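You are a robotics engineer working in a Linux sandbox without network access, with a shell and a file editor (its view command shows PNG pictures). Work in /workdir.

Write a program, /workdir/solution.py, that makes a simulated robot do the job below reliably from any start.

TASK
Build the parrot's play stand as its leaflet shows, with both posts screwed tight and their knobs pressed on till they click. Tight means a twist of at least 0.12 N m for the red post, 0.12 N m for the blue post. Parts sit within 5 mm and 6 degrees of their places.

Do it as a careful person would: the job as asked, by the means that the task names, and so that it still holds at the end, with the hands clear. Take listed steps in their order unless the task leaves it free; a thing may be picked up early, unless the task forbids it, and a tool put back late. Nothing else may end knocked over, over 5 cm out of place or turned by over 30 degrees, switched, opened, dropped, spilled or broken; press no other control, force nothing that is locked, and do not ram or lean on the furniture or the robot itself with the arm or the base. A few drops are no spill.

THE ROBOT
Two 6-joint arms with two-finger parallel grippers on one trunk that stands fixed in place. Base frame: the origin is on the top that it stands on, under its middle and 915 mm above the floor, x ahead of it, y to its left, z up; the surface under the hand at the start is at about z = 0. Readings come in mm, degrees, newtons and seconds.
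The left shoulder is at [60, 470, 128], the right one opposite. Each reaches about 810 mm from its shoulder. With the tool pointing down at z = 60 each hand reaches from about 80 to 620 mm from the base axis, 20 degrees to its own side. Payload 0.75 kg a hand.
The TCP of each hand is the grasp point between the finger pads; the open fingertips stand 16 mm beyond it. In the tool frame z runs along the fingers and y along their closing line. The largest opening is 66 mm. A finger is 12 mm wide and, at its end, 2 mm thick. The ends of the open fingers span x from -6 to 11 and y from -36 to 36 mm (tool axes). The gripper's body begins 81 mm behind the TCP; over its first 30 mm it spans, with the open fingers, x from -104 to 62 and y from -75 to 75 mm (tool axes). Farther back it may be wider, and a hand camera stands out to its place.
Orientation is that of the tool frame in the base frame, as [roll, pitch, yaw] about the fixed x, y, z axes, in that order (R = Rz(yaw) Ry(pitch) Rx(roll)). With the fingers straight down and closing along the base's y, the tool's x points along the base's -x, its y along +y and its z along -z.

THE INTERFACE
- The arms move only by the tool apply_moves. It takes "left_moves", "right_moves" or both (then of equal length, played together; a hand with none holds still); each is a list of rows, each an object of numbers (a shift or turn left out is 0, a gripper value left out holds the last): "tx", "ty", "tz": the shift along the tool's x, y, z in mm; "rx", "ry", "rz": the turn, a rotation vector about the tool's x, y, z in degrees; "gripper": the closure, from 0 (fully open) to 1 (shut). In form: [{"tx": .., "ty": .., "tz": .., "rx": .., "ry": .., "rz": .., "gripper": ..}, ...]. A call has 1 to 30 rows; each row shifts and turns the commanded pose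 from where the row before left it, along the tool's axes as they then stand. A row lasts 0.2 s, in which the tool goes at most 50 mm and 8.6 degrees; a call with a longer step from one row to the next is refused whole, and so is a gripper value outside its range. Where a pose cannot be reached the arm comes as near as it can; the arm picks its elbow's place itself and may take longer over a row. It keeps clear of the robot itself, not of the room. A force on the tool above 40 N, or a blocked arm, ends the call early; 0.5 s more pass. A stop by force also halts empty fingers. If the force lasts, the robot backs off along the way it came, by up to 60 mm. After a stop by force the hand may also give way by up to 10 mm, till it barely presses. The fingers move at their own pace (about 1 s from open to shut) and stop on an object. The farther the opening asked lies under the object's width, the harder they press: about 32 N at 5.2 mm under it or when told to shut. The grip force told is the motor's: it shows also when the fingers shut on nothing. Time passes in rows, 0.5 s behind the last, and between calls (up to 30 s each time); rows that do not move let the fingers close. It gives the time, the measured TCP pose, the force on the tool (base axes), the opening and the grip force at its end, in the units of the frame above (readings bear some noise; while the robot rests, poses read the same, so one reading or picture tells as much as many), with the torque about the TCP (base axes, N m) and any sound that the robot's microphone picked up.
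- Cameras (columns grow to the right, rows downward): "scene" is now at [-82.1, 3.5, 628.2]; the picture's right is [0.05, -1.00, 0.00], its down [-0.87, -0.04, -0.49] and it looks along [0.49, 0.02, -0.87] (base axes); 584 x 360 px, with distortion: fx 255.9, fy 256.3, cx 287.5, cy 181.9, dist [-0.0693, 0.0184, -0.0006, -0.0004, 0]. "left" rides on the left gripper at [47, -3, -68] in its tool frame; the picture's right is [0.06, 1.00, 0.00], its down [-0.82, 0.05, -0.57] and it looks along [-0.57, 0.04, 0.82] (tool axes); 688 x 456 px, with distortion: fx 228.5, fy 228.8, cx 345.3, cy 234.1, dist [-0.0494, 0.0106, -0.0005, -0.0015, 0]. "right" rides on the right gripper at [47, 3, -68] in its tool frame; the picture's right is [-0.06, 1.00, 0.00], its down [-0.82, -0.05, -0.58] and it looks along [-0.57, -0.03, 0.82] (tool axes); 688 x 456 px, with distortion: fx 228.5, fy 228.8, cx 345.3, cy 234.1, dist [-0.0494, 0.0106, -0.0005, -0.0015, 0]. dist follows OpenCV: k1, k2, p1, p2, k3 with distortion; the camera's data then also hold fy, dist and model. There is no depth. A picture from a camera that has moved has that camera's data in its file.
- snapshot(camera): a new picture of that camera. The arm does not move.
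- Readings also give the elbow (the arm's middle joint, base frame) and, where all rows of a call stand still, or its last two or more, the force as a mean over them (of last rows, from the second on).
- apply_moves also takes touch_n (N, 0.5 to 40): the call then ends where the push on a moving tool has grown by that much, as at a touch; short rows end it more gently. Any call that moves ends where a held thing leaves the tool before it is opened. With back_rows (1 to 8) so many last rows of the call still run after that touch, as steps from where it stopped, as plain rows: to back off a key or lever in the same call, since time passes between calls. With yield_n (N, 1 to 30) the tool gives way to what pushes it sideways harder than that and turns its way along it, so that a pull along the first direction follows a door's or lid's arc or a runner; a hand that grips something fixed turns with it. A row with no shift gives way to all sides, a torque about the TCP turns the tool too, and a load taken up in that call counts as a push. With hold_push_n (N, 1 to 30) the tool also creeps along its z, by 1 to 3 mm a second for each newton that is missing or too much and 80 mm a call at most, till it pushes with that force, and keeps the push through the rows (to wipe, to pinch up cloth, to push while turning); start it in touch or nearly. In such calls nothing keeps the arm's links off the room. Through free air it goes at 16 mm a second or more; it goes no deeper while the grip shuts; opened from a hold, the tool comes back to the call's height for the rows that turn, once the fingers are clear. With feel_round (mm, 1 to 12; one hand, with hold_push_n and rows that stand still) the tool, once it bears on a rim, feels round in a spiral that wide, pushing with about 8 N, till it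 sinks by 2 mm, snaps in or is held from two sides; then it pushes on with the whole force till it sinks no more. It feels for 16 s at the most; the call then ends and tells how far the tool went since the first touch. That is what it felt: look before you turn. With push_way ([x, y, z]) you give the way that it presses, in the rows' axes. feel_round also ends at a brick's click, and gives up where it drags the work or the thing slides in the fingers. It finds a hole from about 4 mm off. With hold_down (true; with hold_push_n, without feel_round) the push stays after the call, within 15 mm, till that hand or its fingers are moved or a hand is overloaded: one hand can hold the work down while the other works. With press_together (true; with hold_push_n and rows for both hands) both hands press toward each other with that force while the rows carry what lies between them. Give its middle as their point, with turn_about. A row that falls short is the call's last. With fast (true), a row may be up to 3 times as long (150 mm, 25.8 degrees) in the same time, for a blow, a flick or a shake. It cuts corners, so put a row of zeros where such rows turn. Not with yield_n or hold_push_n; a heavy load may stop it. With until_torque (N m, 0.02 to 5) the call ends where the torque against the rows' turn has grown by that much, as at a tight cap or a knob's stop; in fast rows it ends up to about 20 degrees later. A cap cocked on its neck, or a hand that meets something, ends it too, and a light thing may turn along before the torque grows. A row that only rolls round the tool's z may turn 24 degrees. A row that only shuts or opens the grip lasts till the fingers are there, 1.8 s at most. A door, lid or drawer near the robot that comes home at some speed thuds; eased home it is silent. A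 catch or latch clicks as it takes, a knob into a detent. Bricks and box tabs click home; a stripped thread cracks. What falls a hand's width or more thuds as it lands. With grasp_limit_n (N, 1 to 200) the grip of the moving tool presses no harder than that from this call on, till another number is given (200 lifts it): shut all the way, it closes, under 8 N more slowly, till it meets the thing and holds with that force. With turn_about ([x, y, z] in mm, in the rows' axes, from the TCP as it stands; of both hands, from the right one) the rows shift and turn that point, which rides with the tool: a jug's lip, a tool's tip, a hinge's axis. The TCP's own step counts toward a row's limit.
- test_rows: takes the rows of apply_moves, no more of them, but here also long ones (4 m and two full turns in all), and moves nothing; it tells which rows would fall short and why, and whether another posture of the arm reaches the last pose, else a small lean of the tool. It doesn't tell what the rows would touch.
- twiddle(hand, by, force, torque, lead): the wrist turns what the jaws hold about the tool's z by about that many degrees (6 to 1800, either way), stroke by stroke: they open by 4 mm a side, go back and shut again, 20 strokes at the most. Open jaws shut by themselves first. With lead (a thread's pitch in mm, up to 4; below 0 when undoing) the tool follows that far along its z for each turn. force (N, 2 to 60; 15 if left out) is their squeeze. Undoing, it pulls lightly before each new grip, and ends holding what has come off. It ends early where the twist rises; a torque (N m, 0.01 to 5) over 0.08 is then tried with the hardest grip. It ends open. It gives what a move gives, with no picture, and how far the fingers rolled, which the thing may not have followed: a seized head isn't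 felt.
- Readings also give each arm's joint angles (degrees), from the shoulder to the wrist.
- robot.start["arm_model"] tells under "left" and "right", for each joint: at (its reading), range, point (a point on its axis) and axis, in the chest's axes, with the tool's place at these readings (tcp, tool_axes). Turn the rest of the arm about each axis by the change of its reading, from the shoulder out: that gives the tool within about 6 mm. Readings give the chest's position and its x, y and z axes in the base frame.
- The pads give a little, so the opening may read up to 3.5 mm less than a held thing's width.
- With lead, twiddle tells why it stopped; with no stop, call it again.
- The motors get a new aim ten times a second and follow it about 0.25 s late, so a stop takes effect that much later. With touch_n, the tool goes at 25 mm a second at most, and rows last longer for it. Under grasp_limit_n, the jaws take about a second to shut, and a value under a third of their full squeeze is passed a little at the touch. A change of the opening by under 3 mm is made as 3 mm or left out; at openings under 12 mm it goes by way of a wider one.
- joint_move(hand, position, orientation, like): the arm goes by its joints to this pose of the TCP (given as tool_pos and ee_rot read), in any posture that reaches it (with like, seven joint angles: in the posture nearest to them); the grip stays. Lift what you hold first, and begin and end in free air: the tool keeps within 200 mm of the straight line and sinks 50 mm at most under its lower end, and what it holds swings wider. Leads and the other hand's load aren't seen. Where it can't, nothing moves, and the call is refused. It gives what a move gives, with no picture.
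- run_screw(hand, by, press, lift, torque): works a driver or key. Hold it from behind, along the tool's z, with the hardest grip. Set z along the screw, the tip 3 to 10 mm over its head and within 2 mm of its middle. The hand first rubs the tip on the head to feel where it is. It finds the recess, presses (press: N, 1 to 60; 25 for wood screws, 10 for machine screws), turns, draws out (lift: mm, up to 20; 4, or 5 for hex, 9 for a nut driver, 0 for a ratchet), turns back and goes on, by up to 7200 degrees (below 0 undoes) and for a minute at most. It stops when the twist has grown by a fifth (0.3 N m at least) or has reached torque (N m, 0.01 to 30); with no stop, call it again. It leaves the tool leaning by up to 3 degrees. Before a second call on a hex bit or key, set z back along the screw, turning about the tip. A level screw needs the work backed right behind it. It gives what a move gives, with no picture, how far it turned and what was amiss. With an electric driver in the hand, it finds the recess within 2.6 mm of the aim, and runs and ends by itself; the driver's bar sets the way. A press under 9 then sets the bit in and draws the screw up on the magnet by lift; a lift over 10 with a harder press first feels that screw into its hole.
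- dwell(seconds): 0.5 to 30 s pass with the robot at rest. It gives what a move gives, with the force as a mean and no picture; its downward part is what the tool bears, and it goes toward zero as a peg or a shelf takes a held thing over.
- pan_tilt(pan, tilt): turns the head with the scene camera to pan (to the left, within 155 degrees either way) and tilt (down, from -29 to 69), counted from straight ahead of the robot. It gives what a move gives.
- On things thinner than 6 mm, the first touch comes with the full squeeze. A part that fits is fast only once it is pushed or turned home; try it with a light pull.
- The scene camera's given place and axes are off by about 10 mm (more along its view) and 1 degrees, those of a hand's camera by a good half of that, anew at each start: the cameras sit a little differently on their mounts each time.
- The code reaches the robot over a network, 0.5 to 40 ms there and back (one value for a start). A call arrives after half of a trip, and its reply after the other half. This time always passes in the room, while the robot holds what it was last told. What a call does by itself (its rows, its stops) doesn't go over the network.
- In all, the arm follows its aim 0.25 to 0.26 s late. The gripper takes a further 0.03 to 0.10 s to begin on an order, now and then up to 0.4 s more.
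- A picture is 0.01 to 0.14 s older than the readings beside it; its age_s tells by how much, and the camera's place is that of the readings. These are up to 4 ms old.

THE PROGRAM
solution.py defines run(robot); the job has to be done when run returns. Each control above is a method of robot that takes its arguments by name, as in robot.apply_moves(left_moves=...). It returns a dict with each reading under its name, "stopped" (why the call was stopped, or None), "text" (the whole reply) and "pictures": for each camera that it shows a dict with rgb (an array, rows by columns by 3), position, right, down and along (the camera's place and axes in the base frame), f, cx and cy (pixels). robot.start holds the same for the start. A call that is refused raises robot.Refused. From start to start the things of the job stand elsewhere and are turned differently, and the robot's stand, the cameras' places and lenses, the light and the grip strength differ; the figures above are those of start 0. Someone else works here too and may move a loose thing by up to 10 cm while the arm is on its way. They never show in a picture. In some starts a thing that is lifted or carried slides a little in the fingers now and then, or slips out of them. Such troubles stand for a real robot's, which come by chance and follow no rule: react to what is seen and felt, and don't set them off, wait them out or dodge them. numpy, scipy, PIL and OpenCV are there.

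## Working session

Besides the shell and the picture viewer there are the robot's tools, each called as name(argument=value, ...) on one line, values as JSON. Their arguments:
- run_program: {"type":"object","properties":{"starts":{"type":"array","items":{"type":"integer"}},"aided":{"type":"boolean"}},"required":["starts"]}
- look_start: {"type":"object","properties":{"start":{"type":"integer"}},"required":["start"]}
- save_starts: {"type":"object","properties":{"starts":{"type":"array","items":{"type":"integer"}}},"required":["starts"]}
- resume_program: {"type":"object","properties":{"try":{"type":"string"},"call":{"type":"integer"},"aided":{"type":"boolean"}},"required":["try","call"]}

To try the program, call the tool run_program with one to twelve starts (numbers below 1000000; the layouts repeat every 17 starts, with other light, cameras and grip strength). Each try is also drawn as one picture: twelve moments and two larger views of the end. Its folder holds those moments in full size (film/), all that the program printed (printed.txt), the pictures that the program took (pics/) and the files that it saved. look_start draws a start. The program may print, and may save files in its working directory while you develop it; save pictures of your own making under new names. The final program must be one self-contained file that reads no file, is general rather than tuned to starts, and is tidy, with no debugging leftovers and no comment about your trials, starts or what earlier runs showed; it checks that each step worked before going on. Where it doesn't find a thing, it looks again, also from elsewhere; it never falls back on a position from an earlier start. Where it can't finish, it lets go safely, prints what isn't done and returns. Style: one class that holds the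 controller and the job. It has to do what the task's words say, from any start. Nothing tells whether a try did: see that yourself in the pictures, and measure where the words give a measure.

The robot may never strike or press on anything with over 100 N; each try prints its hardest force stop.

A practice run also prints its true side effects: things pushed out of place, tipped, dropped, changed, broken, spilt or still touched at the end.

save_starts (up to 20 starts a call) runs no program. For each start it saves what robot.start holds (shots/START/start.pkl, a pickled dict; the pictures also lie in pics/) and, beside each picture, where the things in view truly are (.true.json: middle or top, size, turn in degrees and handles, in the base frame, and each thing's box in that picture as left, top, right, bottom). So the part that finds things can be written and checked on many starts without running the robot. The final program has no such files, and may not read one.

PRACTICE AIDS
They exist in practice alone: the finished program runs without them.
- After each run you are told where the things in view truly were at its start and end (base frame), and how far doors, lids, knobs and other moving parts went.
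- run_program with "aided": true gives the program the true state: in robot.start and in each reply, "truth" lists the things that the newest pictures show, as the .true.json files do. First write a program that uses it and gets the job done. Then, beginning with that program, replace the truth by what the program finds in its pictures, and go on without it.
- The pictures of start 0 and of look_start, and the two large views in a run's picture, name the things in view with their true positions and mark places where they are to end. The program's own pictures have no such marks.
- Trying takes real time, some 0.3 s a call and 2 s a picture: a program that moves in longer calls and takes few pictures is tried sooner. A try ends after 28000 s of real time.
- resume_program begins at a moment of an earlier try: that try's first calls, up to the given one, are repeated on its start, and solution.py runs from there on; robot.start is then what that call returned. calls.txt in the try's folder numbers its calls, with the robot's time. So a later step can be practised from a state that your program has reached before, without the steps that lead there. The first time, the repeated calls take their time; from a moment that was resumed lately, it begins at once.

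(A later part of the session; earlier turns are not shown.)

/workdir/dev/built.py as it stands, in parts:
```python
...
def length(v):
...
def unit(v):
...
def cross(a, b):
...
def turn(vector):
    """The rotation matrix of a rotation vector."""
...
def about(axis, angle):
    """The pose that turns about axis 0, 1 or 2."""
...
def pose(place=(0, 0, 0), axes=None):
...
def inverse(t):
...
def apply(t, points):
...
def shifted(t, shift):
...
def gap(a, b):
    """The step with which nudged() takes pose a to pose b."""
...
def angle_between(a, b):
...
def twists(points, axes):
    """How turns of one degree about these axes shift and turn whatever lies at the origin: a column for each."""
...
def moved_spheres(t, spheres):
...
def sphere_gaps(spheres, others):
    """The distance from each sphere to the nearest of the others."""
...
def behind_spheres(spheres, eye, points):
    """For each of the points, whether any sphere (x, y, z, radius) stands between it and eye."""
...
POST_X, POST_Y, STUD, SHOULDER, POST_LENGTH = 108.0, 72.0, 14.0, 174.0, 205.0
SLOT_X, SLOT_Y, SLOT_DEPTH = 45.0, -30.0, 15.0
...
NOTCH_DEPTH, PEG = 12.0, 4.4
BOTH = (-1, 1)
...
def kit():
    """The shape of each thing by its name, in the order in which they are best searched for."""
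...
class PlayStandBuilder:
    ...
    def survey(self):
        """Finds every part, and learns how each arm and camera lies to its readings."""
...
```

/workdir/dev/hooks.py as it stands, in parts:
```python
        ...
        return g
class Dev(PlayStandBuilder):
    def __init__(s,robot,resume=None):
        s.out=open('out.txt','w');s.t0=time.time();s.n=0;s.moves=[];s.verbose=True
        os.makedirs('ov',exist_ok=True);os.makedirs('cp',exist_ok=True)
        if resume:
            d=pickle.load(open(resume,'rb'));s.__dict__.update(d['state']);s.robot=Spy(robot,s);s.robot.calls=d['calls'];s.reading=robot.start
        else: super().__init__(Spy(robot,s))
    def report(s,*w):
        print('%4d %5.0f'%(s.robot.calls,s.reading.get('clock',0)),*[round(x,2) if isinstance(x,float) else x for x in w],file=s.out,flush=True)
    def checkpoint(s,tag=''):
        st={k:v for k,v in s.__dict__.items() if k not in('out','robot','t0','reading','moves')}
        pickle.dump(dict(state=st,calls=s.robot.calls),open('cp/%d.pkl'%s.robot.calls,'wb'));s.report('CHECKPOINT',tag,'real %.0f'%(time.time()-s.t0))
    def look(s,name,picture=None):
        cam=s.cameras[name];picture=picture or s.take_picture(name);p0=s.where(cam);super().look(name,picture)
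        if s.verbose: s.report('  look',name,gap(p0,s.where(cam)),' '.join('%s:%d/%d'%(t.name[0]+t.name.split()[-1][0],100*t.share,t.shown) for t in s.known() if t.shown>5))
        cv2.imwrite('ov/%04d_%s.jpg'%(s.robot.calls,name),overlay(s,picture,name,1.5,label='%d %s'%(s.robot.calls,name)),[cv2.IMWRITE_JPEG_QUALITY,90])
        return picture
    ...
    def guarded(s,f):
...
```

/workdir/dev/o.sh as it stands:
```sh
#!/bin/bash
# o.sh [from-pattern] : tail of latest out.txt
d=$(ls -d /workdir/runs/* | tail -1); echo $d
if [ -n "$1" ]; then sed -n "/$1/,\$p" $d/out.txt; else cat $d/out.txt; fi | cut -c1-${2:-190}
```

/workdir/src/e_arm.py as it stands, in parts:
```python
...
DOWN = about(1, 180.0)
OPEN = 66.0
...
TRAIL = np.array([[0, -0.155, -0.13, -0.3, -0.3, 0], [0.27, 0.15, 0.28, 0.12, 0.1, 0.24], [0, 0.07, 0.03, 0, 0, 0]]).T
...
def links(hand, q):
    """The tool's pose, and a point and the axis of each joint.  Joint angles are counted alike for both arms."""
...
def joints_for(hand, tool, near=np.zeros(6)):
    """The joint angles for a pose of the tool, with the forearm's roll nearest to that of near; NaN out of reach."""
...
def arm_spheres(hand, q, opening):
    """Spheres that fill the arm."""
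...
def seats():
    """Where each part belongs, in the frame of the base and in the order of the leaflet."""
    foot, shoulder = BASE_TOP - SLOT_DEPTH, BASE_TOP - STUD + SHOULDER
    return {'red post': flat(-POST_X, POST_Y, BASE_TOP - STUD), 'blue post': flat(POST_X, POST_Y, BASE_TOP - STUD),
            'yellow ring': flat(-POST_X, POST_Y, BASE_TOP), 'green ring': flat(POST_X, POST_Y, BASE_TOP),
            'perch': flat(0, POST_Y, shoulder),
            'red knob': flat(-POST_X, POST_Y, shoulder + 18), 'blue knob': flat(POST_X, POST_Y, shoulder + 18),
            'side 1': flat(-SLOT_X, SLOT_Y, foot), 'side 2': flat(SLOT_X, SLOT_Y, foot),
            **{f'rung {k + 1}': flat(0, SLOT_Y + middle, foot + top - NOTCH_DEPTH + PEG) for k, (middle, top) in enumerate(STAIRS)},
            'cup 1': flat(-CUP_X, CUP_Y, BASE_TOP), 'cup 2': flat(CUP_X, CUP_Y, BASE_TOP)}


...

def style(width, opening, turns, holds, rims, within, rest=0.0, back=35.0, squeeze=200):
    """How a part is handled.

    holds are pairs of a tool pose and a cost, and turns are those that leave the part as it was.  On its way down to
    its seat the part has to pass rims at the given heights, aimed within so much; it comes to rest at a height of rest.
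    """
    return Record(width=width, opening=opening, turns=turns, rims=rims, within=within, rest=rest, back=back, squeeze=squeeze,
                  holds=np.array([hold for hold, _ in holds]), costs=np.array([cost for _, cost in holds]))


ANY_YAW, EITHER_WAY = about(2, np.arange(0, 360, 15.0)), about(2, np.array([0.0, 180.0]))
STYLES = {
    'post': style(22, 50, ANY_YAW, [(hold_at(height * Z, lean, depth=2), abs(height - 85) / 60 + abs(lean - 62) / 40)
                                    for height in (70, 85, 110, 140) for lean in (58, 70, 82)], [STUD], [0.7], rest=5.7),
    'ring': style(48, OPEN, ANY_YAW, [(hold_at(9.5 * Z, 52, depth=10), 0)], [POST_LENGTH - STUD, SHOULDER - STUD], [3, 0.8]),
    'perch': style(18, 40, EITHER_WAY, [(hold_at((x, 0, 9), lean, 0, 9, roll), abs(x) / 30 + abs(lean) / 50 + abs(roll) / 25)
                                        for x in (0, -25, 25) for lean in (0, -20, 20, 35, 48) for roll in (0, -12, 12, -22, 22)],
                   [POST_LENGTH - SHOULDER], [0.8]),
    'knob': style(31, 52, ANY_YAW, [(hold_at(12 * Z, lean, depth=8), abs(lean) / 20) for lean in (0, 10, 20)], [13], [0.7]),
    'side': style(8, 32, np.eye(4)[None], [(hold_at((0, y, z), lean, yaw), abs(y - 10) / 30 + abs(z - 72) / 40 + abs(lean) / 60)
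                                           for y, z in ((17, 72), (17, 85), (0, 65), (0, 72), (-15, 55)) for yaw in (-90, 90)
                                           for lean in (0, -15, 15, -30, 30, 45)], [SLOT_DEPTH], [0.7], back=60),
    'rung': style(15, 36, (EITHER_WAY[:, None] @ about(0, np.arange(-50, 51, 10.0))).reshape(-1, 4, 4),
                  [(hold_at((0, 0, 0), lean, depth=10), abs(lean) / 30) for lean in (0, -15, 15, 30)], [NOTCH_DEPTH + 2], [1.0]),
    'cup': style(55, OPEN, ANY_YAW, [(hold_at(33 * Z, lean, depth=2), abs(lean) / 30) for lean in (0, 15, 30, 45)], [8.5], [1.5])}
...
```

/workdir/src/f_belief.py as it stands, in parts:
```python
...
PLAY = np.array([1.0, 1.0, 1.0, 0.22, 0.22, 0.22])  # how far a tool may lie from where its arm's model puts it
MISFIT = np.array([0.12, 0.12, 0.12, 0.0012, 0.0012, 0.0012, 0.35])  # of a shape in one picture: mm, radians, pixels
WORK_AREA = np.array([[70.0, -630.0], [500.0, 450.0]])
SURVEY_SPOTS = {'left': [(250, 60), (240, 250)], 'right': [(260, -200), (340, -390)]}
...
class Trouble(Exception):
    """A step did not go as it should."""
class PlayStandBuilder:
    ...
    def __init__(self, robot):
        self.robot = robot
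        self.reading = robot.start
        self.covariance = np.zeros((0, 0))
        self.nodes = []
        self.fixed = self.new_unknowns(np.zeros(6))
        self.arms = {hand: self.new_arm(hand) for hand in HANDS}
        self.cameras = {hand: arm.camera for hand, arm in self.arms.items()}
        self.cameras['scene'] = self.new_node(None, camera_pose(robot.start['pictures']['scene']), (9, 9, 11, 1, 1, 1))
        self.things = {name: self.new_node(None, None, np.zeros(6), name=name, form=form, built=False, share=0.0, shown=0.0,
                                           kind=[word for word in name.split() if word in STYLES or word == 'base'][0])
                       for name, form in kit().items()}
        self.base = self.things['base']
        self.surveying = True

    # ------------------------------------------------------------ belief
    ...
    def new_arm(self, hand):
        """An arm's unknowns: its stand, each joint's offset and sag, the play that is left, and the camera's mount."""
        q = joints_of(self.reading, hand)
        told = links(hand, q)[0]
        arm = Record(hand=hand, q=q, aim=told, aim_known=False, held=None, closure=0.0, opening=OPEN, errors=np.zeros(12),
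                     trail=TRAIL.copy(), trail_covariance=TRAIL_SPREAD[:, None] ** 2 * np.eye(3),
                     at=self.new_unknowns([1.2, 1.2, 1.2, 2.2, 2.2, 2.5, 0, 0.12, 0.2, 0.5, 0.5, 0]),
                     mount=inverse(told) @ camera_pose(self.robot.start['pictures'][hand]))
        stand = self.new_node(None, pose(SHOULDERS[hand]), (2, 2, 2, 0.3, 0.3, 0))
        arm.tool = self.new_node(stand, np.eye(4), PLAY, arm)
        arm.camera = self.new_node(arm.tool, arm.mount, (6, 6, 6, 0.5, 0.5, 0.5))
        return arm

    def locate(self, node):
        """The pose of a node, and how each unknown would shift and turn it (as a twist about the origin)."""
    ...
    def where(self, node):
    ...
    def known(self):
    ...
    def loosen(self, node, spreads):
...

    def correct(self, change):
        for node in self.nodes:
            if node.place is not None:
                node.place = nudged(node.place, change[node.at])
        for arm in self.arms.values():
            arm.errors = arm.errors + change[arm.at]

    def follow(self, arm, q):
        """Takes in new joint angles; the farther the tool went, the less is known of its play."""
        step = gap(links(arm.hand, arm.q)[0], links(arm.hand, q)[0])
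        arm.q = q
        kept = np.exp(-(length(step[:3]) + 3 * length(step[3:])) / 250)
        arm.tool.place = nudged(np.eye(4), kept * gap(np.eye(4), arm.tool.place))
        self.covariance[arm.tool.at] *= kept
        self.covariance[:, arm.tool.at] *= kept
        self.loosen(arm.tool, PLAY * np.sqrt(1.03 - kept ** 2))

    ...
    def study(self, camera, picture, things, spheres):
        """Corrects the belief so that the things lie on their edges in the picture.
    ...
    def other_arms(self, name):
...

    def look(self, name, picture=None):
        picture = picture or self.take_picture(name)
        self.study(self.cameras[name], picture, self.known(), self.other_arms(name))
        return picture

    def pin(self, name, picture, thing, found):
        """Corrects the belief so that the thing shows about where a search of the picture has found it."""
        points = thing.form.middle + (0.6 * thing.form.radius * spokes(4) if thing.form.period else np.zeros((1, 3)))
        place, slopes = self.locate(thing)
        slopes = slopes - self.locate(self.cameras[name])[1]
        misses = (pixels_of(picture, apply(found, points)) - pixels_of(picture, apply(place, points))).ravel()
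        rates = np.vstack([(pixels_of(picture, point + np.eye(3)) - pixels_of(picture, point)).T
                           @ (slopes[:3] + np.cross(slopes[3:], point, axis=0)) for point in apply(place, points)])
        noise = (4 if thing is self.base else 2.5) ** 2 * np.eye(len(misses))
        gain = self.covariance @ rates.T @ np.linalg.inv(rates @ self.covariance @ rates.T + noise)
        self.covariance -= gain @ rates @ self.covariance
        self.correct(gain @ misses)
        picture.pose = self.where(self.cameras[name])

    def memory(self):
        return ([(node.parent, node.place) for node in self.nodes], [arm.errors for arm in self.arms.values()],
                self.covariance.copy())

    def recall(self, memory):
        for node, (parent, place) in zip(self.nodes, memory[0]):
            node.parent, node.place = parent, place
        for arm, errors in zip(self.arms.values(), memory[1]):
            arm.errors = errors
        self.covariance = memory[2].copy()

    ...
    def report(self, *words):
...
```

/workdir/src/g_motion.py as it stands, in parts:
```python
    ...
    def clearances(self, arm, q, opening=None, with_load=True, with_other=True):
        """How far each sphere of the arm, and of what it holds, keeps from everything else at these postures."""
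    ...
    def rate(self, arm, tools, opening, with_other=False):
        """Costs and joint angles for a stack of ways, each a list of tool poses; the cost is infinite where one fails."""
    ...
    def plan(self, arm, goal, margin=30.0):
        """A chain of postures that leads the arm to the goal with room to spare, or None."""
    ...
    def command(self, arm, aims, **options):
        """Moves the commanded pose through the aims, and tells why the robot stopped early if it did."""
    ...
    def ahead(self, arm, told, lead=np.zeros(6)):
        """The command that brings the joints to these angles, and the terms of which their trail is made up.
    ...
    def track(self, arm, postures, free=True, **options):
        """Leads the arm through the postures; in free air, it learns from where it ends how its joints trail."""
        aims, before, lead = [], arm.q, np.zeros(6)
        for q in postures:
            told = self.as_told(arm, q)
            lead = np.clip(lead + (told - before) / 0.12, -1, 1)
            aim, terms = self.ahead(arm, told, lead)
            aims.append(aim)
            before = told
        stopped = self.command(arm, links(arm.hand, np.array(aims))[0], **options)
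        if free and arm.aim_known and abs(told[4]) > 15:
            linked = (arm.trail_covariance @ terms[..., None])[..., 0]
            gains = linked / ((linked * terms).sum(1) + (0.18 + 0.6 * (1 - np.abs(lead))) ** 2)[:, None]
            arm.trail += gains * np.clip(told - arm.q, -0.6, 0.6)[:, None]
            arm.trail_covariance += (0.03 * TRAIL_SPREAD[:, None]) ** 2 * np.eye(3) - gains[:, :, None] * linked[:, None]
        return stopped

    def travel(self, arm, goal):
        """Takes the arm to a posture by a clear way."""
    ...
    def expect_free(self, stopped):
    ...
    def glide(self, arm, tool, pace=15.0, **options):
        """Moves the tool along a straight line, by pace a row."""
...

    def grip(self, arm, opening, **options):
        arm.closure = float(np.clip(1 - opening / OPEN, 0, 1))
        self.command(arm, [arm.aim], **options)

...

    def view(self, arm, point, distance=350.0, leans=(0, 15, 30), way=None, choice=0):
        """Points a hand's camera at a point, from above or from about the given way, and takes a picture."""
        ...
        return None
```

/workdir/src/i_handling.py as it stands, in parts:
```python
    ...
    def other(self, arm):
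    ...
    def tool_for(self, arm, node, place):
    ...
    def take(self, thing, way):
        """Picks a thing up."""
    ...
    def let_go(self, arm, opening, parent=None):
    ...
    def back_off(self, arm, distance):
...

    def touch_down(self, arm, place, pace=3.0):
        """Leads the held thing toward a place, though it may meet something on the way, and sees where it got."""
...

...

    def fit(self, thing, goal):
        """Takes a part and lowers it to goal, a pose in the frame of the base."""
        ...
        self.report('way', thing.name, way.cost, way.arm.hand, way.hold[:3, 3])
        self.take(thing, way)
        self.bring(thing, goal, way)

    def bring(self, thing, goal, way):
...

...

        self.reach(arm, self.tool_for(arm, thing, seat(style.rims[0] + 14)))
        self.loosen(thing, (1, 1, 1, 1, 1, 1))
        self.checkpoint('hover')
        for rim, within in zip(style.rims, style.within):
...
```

View /workdir/dev/c.png

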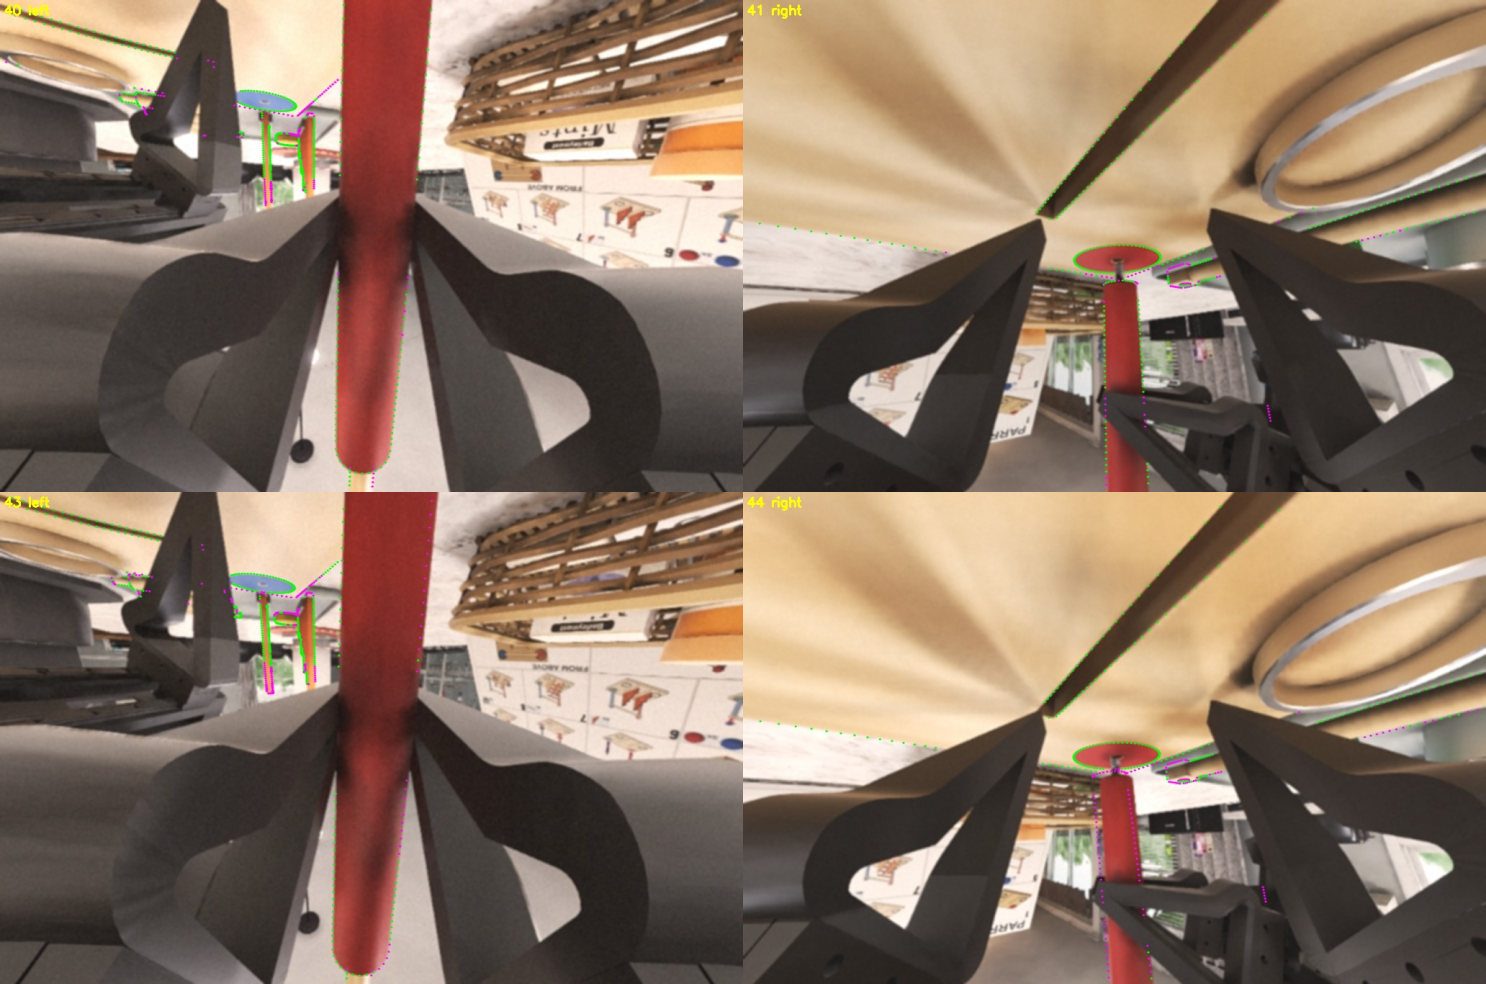

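```bash
cd /workdir; python3 - <<'EOF'
s=open('src/f_belief.py').read()
s=s.replace("""    def correct(self, change):""",'''    def allow_slip(self, arm, amount):
        """Allows for the held thing having slid between the pads by about so much, or swung about them."""
        thing = arm.held
        ways = block_diag(np.eye(3), np.eye(3))
        ways[:3, 3:] = twists(6 * Z - thing.place[:3, 3], np.eye(3))[:3]
        ways *= amount * np.array([1, 0.3, 1, 0.5, 2, 0.5])
        self.covariance[np.ix_(thing.at, thing.at)] += ways @ ways.T

    def correct(self, change):''')
s=s.replace("""        self.loosen(arm.tool, PLAY * np.sqrt(1.03 - kept ** 2))""","""        self.loosen(arm.tool, PLAY * np.sqrt((1.08 if step.any() else 1.02) - kept ** 2))""")
s=s.replace("trail=TRAIL.copy(),","lead=np.zeros(6), trail=TRAIL.copy(),")
old=s[s.index("    def look(self, name, picture=None):"):s.index("    def pin(")]
new='''    def look(self, name, picture=None):
        """Takes a picture and corrects the belief from it, with more doubt where it does not match at first."""
        picture = picture or self.take_picture(name)
        things, spheres, before, best = self.known(), self.other_arms(name), self.memory(), None
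        for doubt in (0, 1, 3):
            self.recall(before)
            for arm in self.arms.values():
                self.loosen(arm.tool, doubt * PLAY * (arm.hand == name))
                if arm.held:
                    self.allow_slip(arm, doubt)
            self.loosen(self.base, doubt * np.array([1.5, 1.5, 0, 0, 0, 0.5]))
            self.study(self.cameras[name], picture, things, spheres)
            matches = [(thing.share, thing.shown) for thing in things]
            score = sum(share * np.sqrt(shown) for share, shown in matches) / max(sum(np.sqrt(shown) for _, shown in matches), 1)
            main = min([thing.share for thing in things if thing.shown > 20 and (thing is self.base or self.holder(thing))], default=1)
            if best is None or score + main > best[0] + 0.06:
                best = (score + main, self.memory(), matches)
            if score > 0.6 and main > 0.6:
                break
        self.recall(best[1])
        for thing, (share, shown) in zip(things, best[2]):
            thing.share, thing.shown = share, shown
        picture.pose = self.where(self.cameras[name])
        return picture

    def holder(self, thing):
        return next((arm for arm in self.arms.values() if arm.held is thing), None)

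'''
s=s.replace(old,new)
open('src/f_belief.py','w').write(s)

s=open('src/g_motion.py').read()
s=s.replace("""        stopped = self.command(arm, links(arm.hand, np.array(aims))[0], **options)
""","""        arm.lead = lead
        stopped = self.command(arm, links(arm.hand, np.array(aims))[0], **options)
""")
s=s.replace("""    def grip(self, arm""",'''    def creep(self, arm, change):
        """Turns some joints a little and leaves the others stuck, in calls so short that the aim hardly scatters."""
        lead = np.sign(change)
        aim = joints_for(arm.hand, arm.aim, arm.q)
        goal = np.where((lead == 0) | (lead == arm.lead), aim + change, self.ahead(arm, arm.q + change, lead)[0])
        arm.lead = np.where(lead == 0, arm.lead, lead)
        step = gap(arm.aim, links(arm.hand, goal)[0])
        for q in np.linspace(aim, goal, int((length(step[:3]) + 3 * length(step[3:])) / 2.2) + 2)[1:]:
            self.expect_free(self.command(arm, [links(arm.hand, q)[0]]))

    def grip(self, arm''')
i=s.index("    def view(")
s=s[:i]+'''    def take_post(self, arm, tools, costs):
        """Takes a hand to the cheapest of the poses that it can get to, and tells whether there was one."""
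        more, q = self.rate(arm, tools[:, None], arm.opening, with_other=True)
        costs = np.nan_to_num(costs + more + np.abs(q[:, 0, 5]) / 200, nan=np.inf)
        for k in [k for k in np.argsort(costs)[:60] if costs[k] < np.inf and self.clearances(arm, q[k]).min() > 14][:6]:
            if self.plan(arm, q[k, 0]):
                self.travel(arm, q[k, 0])
                return True
        return False

    def view(self, arm, point, distance=350.0, way=Z):
        """Points a hand's camera at a point from about the given way, and takes a picture."""
        eye = arm.camera.place[:3, 3]
        tools = (pose(point) @ ANY_YAW[:, None] @ about(1, np.array([0, -15, -30.0])) @ DOWN
                 @ pose(-eye - distance * unit([-0.27, 0, 1]))).reshape(-1, 4, 4)
        if self.take_post(arm, tools, angle_between(apply(tools, eye[None])[:, 0] - point, way) / 15):
            return self.take_picture(arm.hand)
        return None

    def watch(self, arm, points):
        """Posts a hand's camera where it best adds to what the other hand's camera sees of the points."""
        def sharpness(cameras, spheres):
            sights = apply(inverse(cameras), points)
            seen = (np.abs(sights[..., :2]) < sights[..., 2:] * [1.2, 0.85]).all(-1) & np.array(
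                [~behind_spheres(spheres, camera[:3, 3], points) for camera in cameras])
            ways = unit(points - cameras[:, None, :3, 3])[..., :2]
            return (np.eye(2) - 0.95 * ways[..., None] * ways[..., None, :]) * (seen / length(sights) ** 2)[..., None, None]

        worker, eye = self.other(arm), arm.camera.place[:3, 3]
        spheres = np.vstack([moved_spheres(self.where(thing), thing.form.beads) for thing in self.known() if thing is not self.base])
        spheres = spheres[sphere_gaps(spheres, np.c_[points, np.zeros(len(points))]) > 25]
        tools = (pose(points.mean(0)) @ ANY_YAW[:, None, None] @ about(1, np.array([-38, -25, -10.0]))[:, None] @ DOWN
                 @ pose(-eye - np.outer((130, 170, 230, 320), unit([-0.57, 0, 1])))).reshape(-1, 4, 4)
        both = (sharpness(self.where(worker.camera)[None], spheres) + np.eye(2) / 900 ** 2
                + sharpness(tools @ arm.camera.place, np.vstack([spheres, self.arm_spheres(worker)])))
        return self.take_post(arm, tools, np.linalg.eigvalsh(both).min((1, 2)) ** -0.5 / 25)
'''
open('src/g_motion.py','w').write(s)

s=open('src/e_arm.py').read()
s=s.replace('''def style(width, opening, turns, holds, rims, within, rest=0.0, back=35.0, squeeze=200):''','''def style(width, opening, turns, holds, rims, within, ends=(0, 0, 0), rest=0.0, back=35.0, squeeze=200):''')
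s=s.replace('''its seat the part has to pass rims at the given heights, aimed within so much; it comes to rest at a height of rest.''','''its seat the part has to pass rims at the given heights, with its ends (this point and the opposite one) aimed
    within so much; it comes to rest at a height of rest.''')
s=s.replace("back=back, squeeze=squeeze,\n","back=back, squeeze=squeeze,\n                  ends=np.outer(BOTH, ends), ")
s=s.replace("                  ends=np.outer(BOTH, ends),                   holds","                  ends=np.outer(BOTH, ends), holds")
s=s.replace("""abs(height - 85) / 60 + abs(lean - 62) / 40)
                                    for height in (70, 85, 110, 140) for lean in (58, 70, 82)], [STUD], [0.7], rest=5.7)""","""abs(height - 52) / 12 + abs(lean - 56) / 40)
                                    for height in (52, 64, 76, 100) for lean in (56, 68, 80)], [STUD], [0.35], rest=5.7)""")
s=s.replace("[3, 0.8])","[3, 0.6])").replace("[POST_LENGTH - SHOULDER], [0.8])","[POST_LENGTH - SHOULDER], [0.6], POST_X * X)").replace("[13], [0.7])","[13], [0.5])")
s=s.replace("[SLOT_DEPTH], [0.7], back=60)","[SLOT_DEPTH], [0.4], 70 * Y, back=60)").replace("[NOTCH_DEPTH + 2], [1.0])","[NOTCH_DEPTH + 2], [1.0], SLOT_X * X)")
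open('src/e_arm.py','w').write(s)

s=open('src/i_handling.py').read()
i=s.index("    def touch_down(");j=s.index("    def fit(")
s=s[:i]+'''    def look_both(self, arm):
        """Looks with a hand's camera, and with the other one if it is watching."""
        for hand in [arm.hand] + [self.other(arm).hand] * self.watching:
            self.look(hand)

    def after_contact(self, arm):
        self.loosen(self.base, (0.5, 0.5, 0, 0, 0, 0.2))
        self.allow_slip(arm, 0.7)
        self.look_both(arm)

    def landing(self, arm, goal):
        """How the held thing would lie to goal if the shoulder joint alone lowered it there.

        errors holds the sideways misses of its ends and its tilt, rates how each joint changes them; height is how
        far it still is above, and climbs how each joint changes that.
        """
        place, slopes = self.locate(arm.held)
        joints, ends = slopes[:, arm.at[:6]], STYLES[arm.held.kind].ends
        misses = apply(place, ends) - apply(goal, ends)
        shifts = np.array([joints[:3] + cross(joints[3:].T, end).T for end in apply(place, ends)])
        errors, rates = np.r_[misses[:, :2].ravel(), gap(goal, place)[3:5]], np.vstack([*shifts[:, :2], joints[3:5]])
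        height, climbs = misses[:, 2].mean(), shifts[:, 2].mean(0)
        return Record(errors=errors - rates[:, 1] * height / climbs[1], rates=rates - np.outer(rates[:, 1], climbs / climbs[1]),
                      height=height, climbs=climbs)

    def aim_finely(self, arm, goal, within):
        """Moves as few joints as will do till the held thing, just above goal(), is bound to land on it."""
        weights = 1 / np.array([0.3, 0.3, 0.3, 0.3, 0.8, 0.8, 1.5])
        for attempt in range(9):
            now = self.landing(arm, goal())
            aside = length(now.errors[:4].reshape(2, 2)).max()
            self.report('  aim', now.errors, now.height, aside)
            if not 0.7 < now.height < 9 or aside > 5:
                self.expect_free(self.glide(arm, self.tool_for(arm, arm.held, shifted(goal(), 5 * Z)), 5.0))
            elif aside < within * (1 + attempt / 12) and length(now.errors[4:]) < 2 or attempt == 8:
                break
            else:
                errors, rates = np.r_[now.errors, now.height - 4] * weights, np.vstack([now.rates, now.climbs]) * weights[:, None]
                best = (np.inf, None)
                for bits in range(1, 64):
                    used = (bits >> np.arange(6) & 1) * 1.0
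                    change = -np.linalg.solve((rates * used).T @ (rates * used) + 0.4 * np.eye(6), (rates * used).T @ errors)
                    cost = ((errors + rates @ change) ** 2).sum() + 0.4 * change @ change + ((rates * used * STEP_SCATTER) ** 2).sum()
                    if cost < best[0] and length(rates[:4] @ change) > 0.3 * length(errors[:4]):
                        best = (cost, change)
                if best[1] is None:
                    break
                q0 = arm.q
                self.creep(arm, best[1])
                self.report('     want', best[1], 'got', arm.q - q0)
            self.look_both(arm)
        return self.landing(arm, goal())

    def pass_rim(self, arm, seat, rim, within):
        """Lowers the held thing past a rim; seat(height) gives its pose that high over its seat."""
        for attempt in range(10):
            aside = 0.25 * np.sqrt(attempt) * turn(137 * attempt * Z) @ X
            now = self.aim_finely(arm, lambda: shifted(seat(rim), aside), within)
            self.creep(arm, -(now.height + 4.5) / now.climbs[1] * np.eye(6)[1])
            self.after_contact(arm)
            self.report('rim', rim, gap(seat(rim), self.where(arm.held)))
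            if self.landing(arm, seat(rim)).height < -2:
                return
            self.expect_free(self.glide(arm, shifted(self.where(arm.tool), 8 * Z), 4.0))
            self.expect_free(self.glide(arm, self.tool_for(arm, arm.held, seat(rim + 5)), 4.0))
            self.look_both(arm)
        raise Trouble(f'the {arm.held.name} does not go in')

'''+s[j:]
i=s.index("        self.loosen(thing, (1, 1, 1, 1, 1, 1))\n        self.checkpoint")
s=s[:i]+'''        self.allow_slip(arm, 1)
        self.look(arm.hand)
        self.checkpoint('hover')
        self.lower(thing, goal, way)

    def lower(self, thing, goal, way):
        style, arm = STYLES[thing.kind], way.arm

        def seat(height):
            return shifted(self.where(self.base) @ goal @ way.last, height * Z)

        self.watching = style.within[-1] < 1 and self.watch(self.other(arm), apply(seat(style.rims[-1] + 3), style.ends))
        self.look_both(arm)
        for rim, within in zip(style.rims, style.within):
            self.pass_rim(arm, seat, rim, within)
        for height in np.linspace(rim - 5, style.rest - 2, int(rim / 45) + 2)[1:]:
            self.expect_free(self.glide(arm, self.tool_for(arm, thing, seat(height)), 5.0, free=False))
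            self.after_contact(arm)
            self.report('down', gap(seat(0), self.where(thing)))
        self.let_go(arm, min(style.width + 16, OPEN), self.base)
        self.back_off(arm, style.back)
        self.look_both(arm)
        self.watching = False
        self.report('left at', gap(seat(0), self.where(thing)))
'''
s=s.replace("""        self.take(thing, way)
""","""        self.way = way
        self.take(thing, way)
""")
open('src/i_handling.py','w').write(s)
s=open('src/f_belief.py').read()
s=s.replace("        self.surveying = True\n","        self.surveying, self.watching = True, False\n")
s=s.replace("WORK_AREA =","STEP_SCATTER = np.array([0.08, 0.12, 0.1, 0.06, 0.06, 0.06])  # by how much each joint misses a small step\nWORK_AREA =",1)
open('src/f_belief.py','w').write(s)

s=open('dev/hooks.py').read()
s=s.replace("s.robot.calls=d['calls'];s.reading=robot.start","s.robot.calls=d['calls'];s.reading=robot.start\n            for n,f in kit().items(): s.things[n].form=f")
s=s.replace("cam=s.cameras[name];picture=picture or s.take_picture(name);p0=s.where(cam);super().look(name,picture)","cam=s.cameras[name];picture=picture or s.take_picture(name);p0=s.where(cam)\n        if s.keep: s.dump('lk/%d.pkl'%s.robot.calls,picture)\n        super().look(name,picture)")
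s=s.replace("    def checkpoint(s,tag=''):","""    def dump(s,path,picture):
        forms={t.name:t.form for t in s.things.values()}
        for t in s.things.values(): t.form=None
        st={k:v for k,v in s.__dict__.items() if k not in('out','robot','t0','reading','moves')}
        pickle.dump(dict(state=st,pic=s.lastdata,free=np.packbits(picture.free),truth=s.robot.truth),open(path,'wb'))
        for t in s.things.values(): t.form=forms[t.name]
    def take_picture(s,name,data=None):
        s.lastdata=data or s.robot.snapshot(camera=name)['pictures'][name];s.lastname=name
        return super().take_picture(name,s.lastdata)
    def checkpoint(s,tag=''):""")
s=s.replace("'reading','moves')}","'reading','moves','lastdata')}")
s=s.replace("os.makedirs('ov',exist_ok=True);","os.makedirs('ov',exist_ok=True);os.makedirs('lk',exist_ok=True);")
s=s.replace("class Dev(PlayStandBuilder):\n","class Dev(PlayStandBuilder):\n    keep=True\n")
s=s.replace("for t in s.known() if t.shown>5))","for t in s.known() if t.shown>(5 if s.verbose==2 else 20) and (s.verbose==2 or t is s.base or t.parent or t.share<.4)))")
open('dev/hooks.py','w').write(s)
EOF
cat > solution.py <<'EOF'
import sys; sys.path.insert(0,'/workdir/dev')
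from hooks import *
def run(robot):
    B=Dev(robot)
    def job():
        B.verbose=False;B.survey();B.errors();B.checkpoint('survey');B.verbose=True
        for n in ('red post','blue post'):
            B.fit(B.things[n],seats()[n]);B.checkpoint(n)
            B.report([(t['name'],t['centre'],t['tilt']) for t in B.robot.truth if n in t['name']])
    B.guarded(job)
EOF
cd dev; python3 offline.py 1 0 4 12 | grep -E "start|post|ring"; df -h /workdir | tail -1
```

```text
start 1 [267. -90.] -90
/dev/vda        252G  2.0G   80G   3% /Traceback (most recent call last):
  File "/workdir/dev/offline.py", line 19, in <module>
    w=B.choose(t,st,[shifted(S,(st.entry+(35 if t.kind=='ring' else 10))*Z),S],[h])
                                ^^^^^^^^
AttributeError: 'types.SimpleNamespace' object has no attribute 'entry'
```

run_program(starts=[1], aided=true)

```text
start 1: the program ran to its end; ended at 140 s after 138 calls; force stops 0; side effects: none; picture: runs/029_start1/film.png
truly, at the start (base frame, mm): play stand base middle [267.0, -90.0, 18.0], turned -90.0 degrees; ladder side middle [362.0, -366.0, 72.0], turned 8.0 degrees; ladder side middle [421.0, -357.0, 72.0], turned 8.0 degrees; ladder rung middle [255.0, -327.0, 12.0], turned -82.0 degrees; ladder rung middle [264.0, -387.0, 12.0], turned -82.0 degrees; ladder rung middle [273.0, -446.0, 12.0], turned -82.0 degrees; ladder rung middle [281.0, -505.0, 12.0], turned -82.0 degrees; treat cup middle [181.0, 324.0, 22.0], turned -91.0 degrees; treat cup middle [179.0, 234.0, 22.0], turned -91.0 degrees; yellow chew ring middle [419.0, -479.0, 13.0], turned -82.0 degrees; green chew ring middle [262.0, 197.0, 13.0], turned -91.0 degrees; perch middle [265.0, 135.0, 14.0], turned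 -1.0 degrees; red post middle [354.0, 320.0, 111.0], turned -91.0 degrees; red knob middle [267.0, 332.0, 18.0], turned -91.0 degrees; blue post middle [353.0, 245.0, 111.0], turned -91.0 degrees; blue knob middle [265.0, 270.0, 18.0], turned -91.0 degrees
truly, at the end (base frame, mm): play stand base middle [267.0, -90.0, 18.0], turned -90.0 degrees; ladder side middle [362.0, -366.0, 72.0], turned 8.0 degrees; ladder side middle [421.0, -357.0, 72.0], turned 8.0 degrees; ladder rung middle [255.0, -327.0, 12.0], turned -82.0 degrees; ladder rung middle [264.0, -387.0, 12.0], turned -82.0 degrees; ladder rung middle [273.0, -446.0, 12.0], turned -82.0 degrees; ladder rung middle [281.0, -505.0, 12.0], turned -82.0 degrees; treat cup middle [181.0, 324.0, 22.0], turned -91.0 degrees; treat cup middle [179.0, 234.0, 22.0], turned -91.0 degrees; yellow chew ring middle [419.0, -479.0, 13.0], turned -82.0 degrees; green chew ring middle [262.0, 197.0, 13.0], turned -91.0 degrees; perch middle [265.0, 135.0, 14.0], turned -1.0 degrees; red post middle [338.0, 19.0, 121.0], turned -34.0 degrees; blue post middle [339.0, -197.0, 121.0], turned 149.0 degrees; blue knob middle [265.0, 270.0, 18.0], turned -91.0 degrees; ladder tray middle [332.0, -406.0, 9.0], turned -82.0 degrees
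```

```bash
cd /workdir; dev/o.sh "ERR" 150 | grep -v look
```

```text
/workdir/runs/029_start1
  15    28 ERR base [-4  4  0] red post [-8  5  0] blue post [-9  4  0] red knob [-10   3   0] blue knob [-9  3  0] yellow ring [3 6 0] green ring [-8
  15    28 CHECKPOINT survey real 27
  15    28 way red post 1.23 left [-0.92  0.   55.07]
  17    35   miss [ 1.67 -1.66  2.12  0.31 -0.64  0.91] 2.43
  19    37   miss [ 0.8  -0.01  0.42 -0.02  0.17  0.5 ] 0.9
  20    39 gripped red post 19.4 28.8
  22    41 in hand [-0.45 -0.1   0.4  -0.25 -0.6  -0.13]
  25    52 CHECKPOINT hover real 55
  28    56   aim [-2.    5.85 -2.    5.85  0.56 -0.58] 13.01 6.18
  31    57   aim [0.29 1.11 0.29 1.11 0.24 0.01] 3.33 1.15
  33    59      want [-0.   -0.   -0.    0.41 -0.45 -0.39] got [-0.1  0.  -0.1  0.  -0.9 -0.1]
  35    59   aim [-0.22 -1.36 -0.22 -1.36 -0.59 -0.42] 6.65 1.38
  38    62      want [-0.   -0.   -0.   -0.44  0.64  0.38] got [ 0.   0.2  0.  -0.4  0.3  0.3]
  40    62   aim [ 0.02 -0.91  0.02 -0.91 -0.25 -0.2 ] 4.35 0.91
  42    63      want [-0.   -0.   -0.   -0.    0.44  0.43] got [ 0.   0.  -0.1  0.4  0.8  0.5]
  44    63   aim [-0.28  0.14 -0.28  0.14  0.71 -0.49] 2.21 0.31
  51    67 rim 14.0 [-0.34  0.26 -3.26  1.09 -0.36 -0.57]
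  54    69 down [ 0.33 -0.38  6.63 -0.27  0.01 -0.32]
  58    72 left at [ 0.38 -0.64  6.48 -0.05  0.01 -0.34]
  58    72 CHECKPOINT red post real 88
  58    72 [('red post', [338.0, 18.0, 121.0], 0)]
  58    72 way blue post 1.28 left [-0.26  0.   55.19]
  62    83   miss [ 0.81 -0.87 -1.68 -0.08  0.73  0.32] 1.24
  64    85   miss [-0.3  -1.61  0.95 -0.04 -0.2   0.25] 1.69
  66    86   miss [ 0.22 -1.42  1.58 -0.23 -0.18  0.24] 1.52
  68    87   miss [ 0.18 -0.98  1.35 -0.19 -0.15  0.19] 1.07
  69    88 gripped blue post 20.3 29.0
  71    90 in hand [-1.78 -0.   -1.18 -0.06 -0.46 -0.26]
  74    99 CHECKPOINT hover real 118
  77   102   aim [-2.9   1.75 -2.9   1.75  0.74  0.74] 14.67 3.39
  80   104   aim [-0.99  0.53 -0.99  0.53  0.13 -0.02] 6.06 1.12
  82   106      want [-0.    0.25 -0.    0.59 -0.31 -0.  ] got [ 0.   0.3  0.1  0.9 -0.2 -0.5]
  84   106   aim [ 0.32  0.33  0.32  0.33  0.2  -0.39] 3.73 0.46
  85   107      want [-0.   -0.   -0.   -0.   -0.   -0.55] got [ 0.   0.   0.1  0.5 -0.4 -0.7]
  87   107   aim [ 0.49 -0.27  0.49 -0.27 -0.11 -0.42] 3.74 0.56
  89   108      want [-0.   -0.   -0.   -0.3   0.15 -0.  ] got [ 0.   0.   0.2 -0.7  0.1  0.1]
  91   108   aim [-0.98  0.27 -0.98  0.27 -0.02  0.25] 1.14 1.02
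 108   121      want [-0.   -0.16 -0.    0.57 -0.22 -0.  ] got [ 0.1 -0.1  0.   0.  -0.3  0.5]
 110   121   aim [ 0.21  0.09  0.21  0.09 -0.35 -0.25] 3.96 0.23
 131   136 rim 14.0 [ 0.5   0.35 -6.77 -0.1   0.18 -0.49]
 134   137 down [ 0.29 -0.03  7.49 -0.02  0.1  -0.13]
 138   140 left at [ 0.39 -0.05  7.07 -0.08  0.13 -0.13]
 138   140 CHECKPOINT blue post real 181
 138   140 [('blue post', [339.0, -197.0, 121.0], 0)]
 138   140 END real 181
```

```bash
cd /workdir && ls && wc -l src/*.py dev/*.py
```

```text
dev
pics
runs
shots
solution.py
src
src_old
start0
   112 src/a_geometry.py
   174 src/b_shapes.py
   109 src/c_parts.py
   175 src/d_vision.py
   126 src/e_arm.py
   280 src/f_belief.py
   242 src/g_motion.py
    24 src/h_survey.py
   191 src/i_handling.py
     6 dev/build.py
  1433 dev/built.py
    15 dev/cam.py
    30 dev/core.py
    17 dev/core_old.py
    24 dev/crop.py
   104 dev/dims.py
    57 dev/fingerfit.py
    16 dev/g1.py
     6 dev/g2.py
    11 dev/g3.py
    17 dev/hist.py
    60 dev/hooks.py
    25 dev/kin.py
    10 dev/layout.py
    48 dev/lib.py
    14 dev/list.py
     6 dev/noise.py
    24 dev/offline.py
    18 dev/ov.py
    11 dev/p1.py
    10 dev/p2.py
    39 dev/rough.py
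    11 dev/sheet.py
    11 dev/st4.py
     7 dev/st5.py
    17 dev/steps.py
    14 dev/steps2.py
    10 dev/steps3.py
    14 dev/t2.py
    30 dev/t3.py
    15 dev/t_search.py
  3563 total
```

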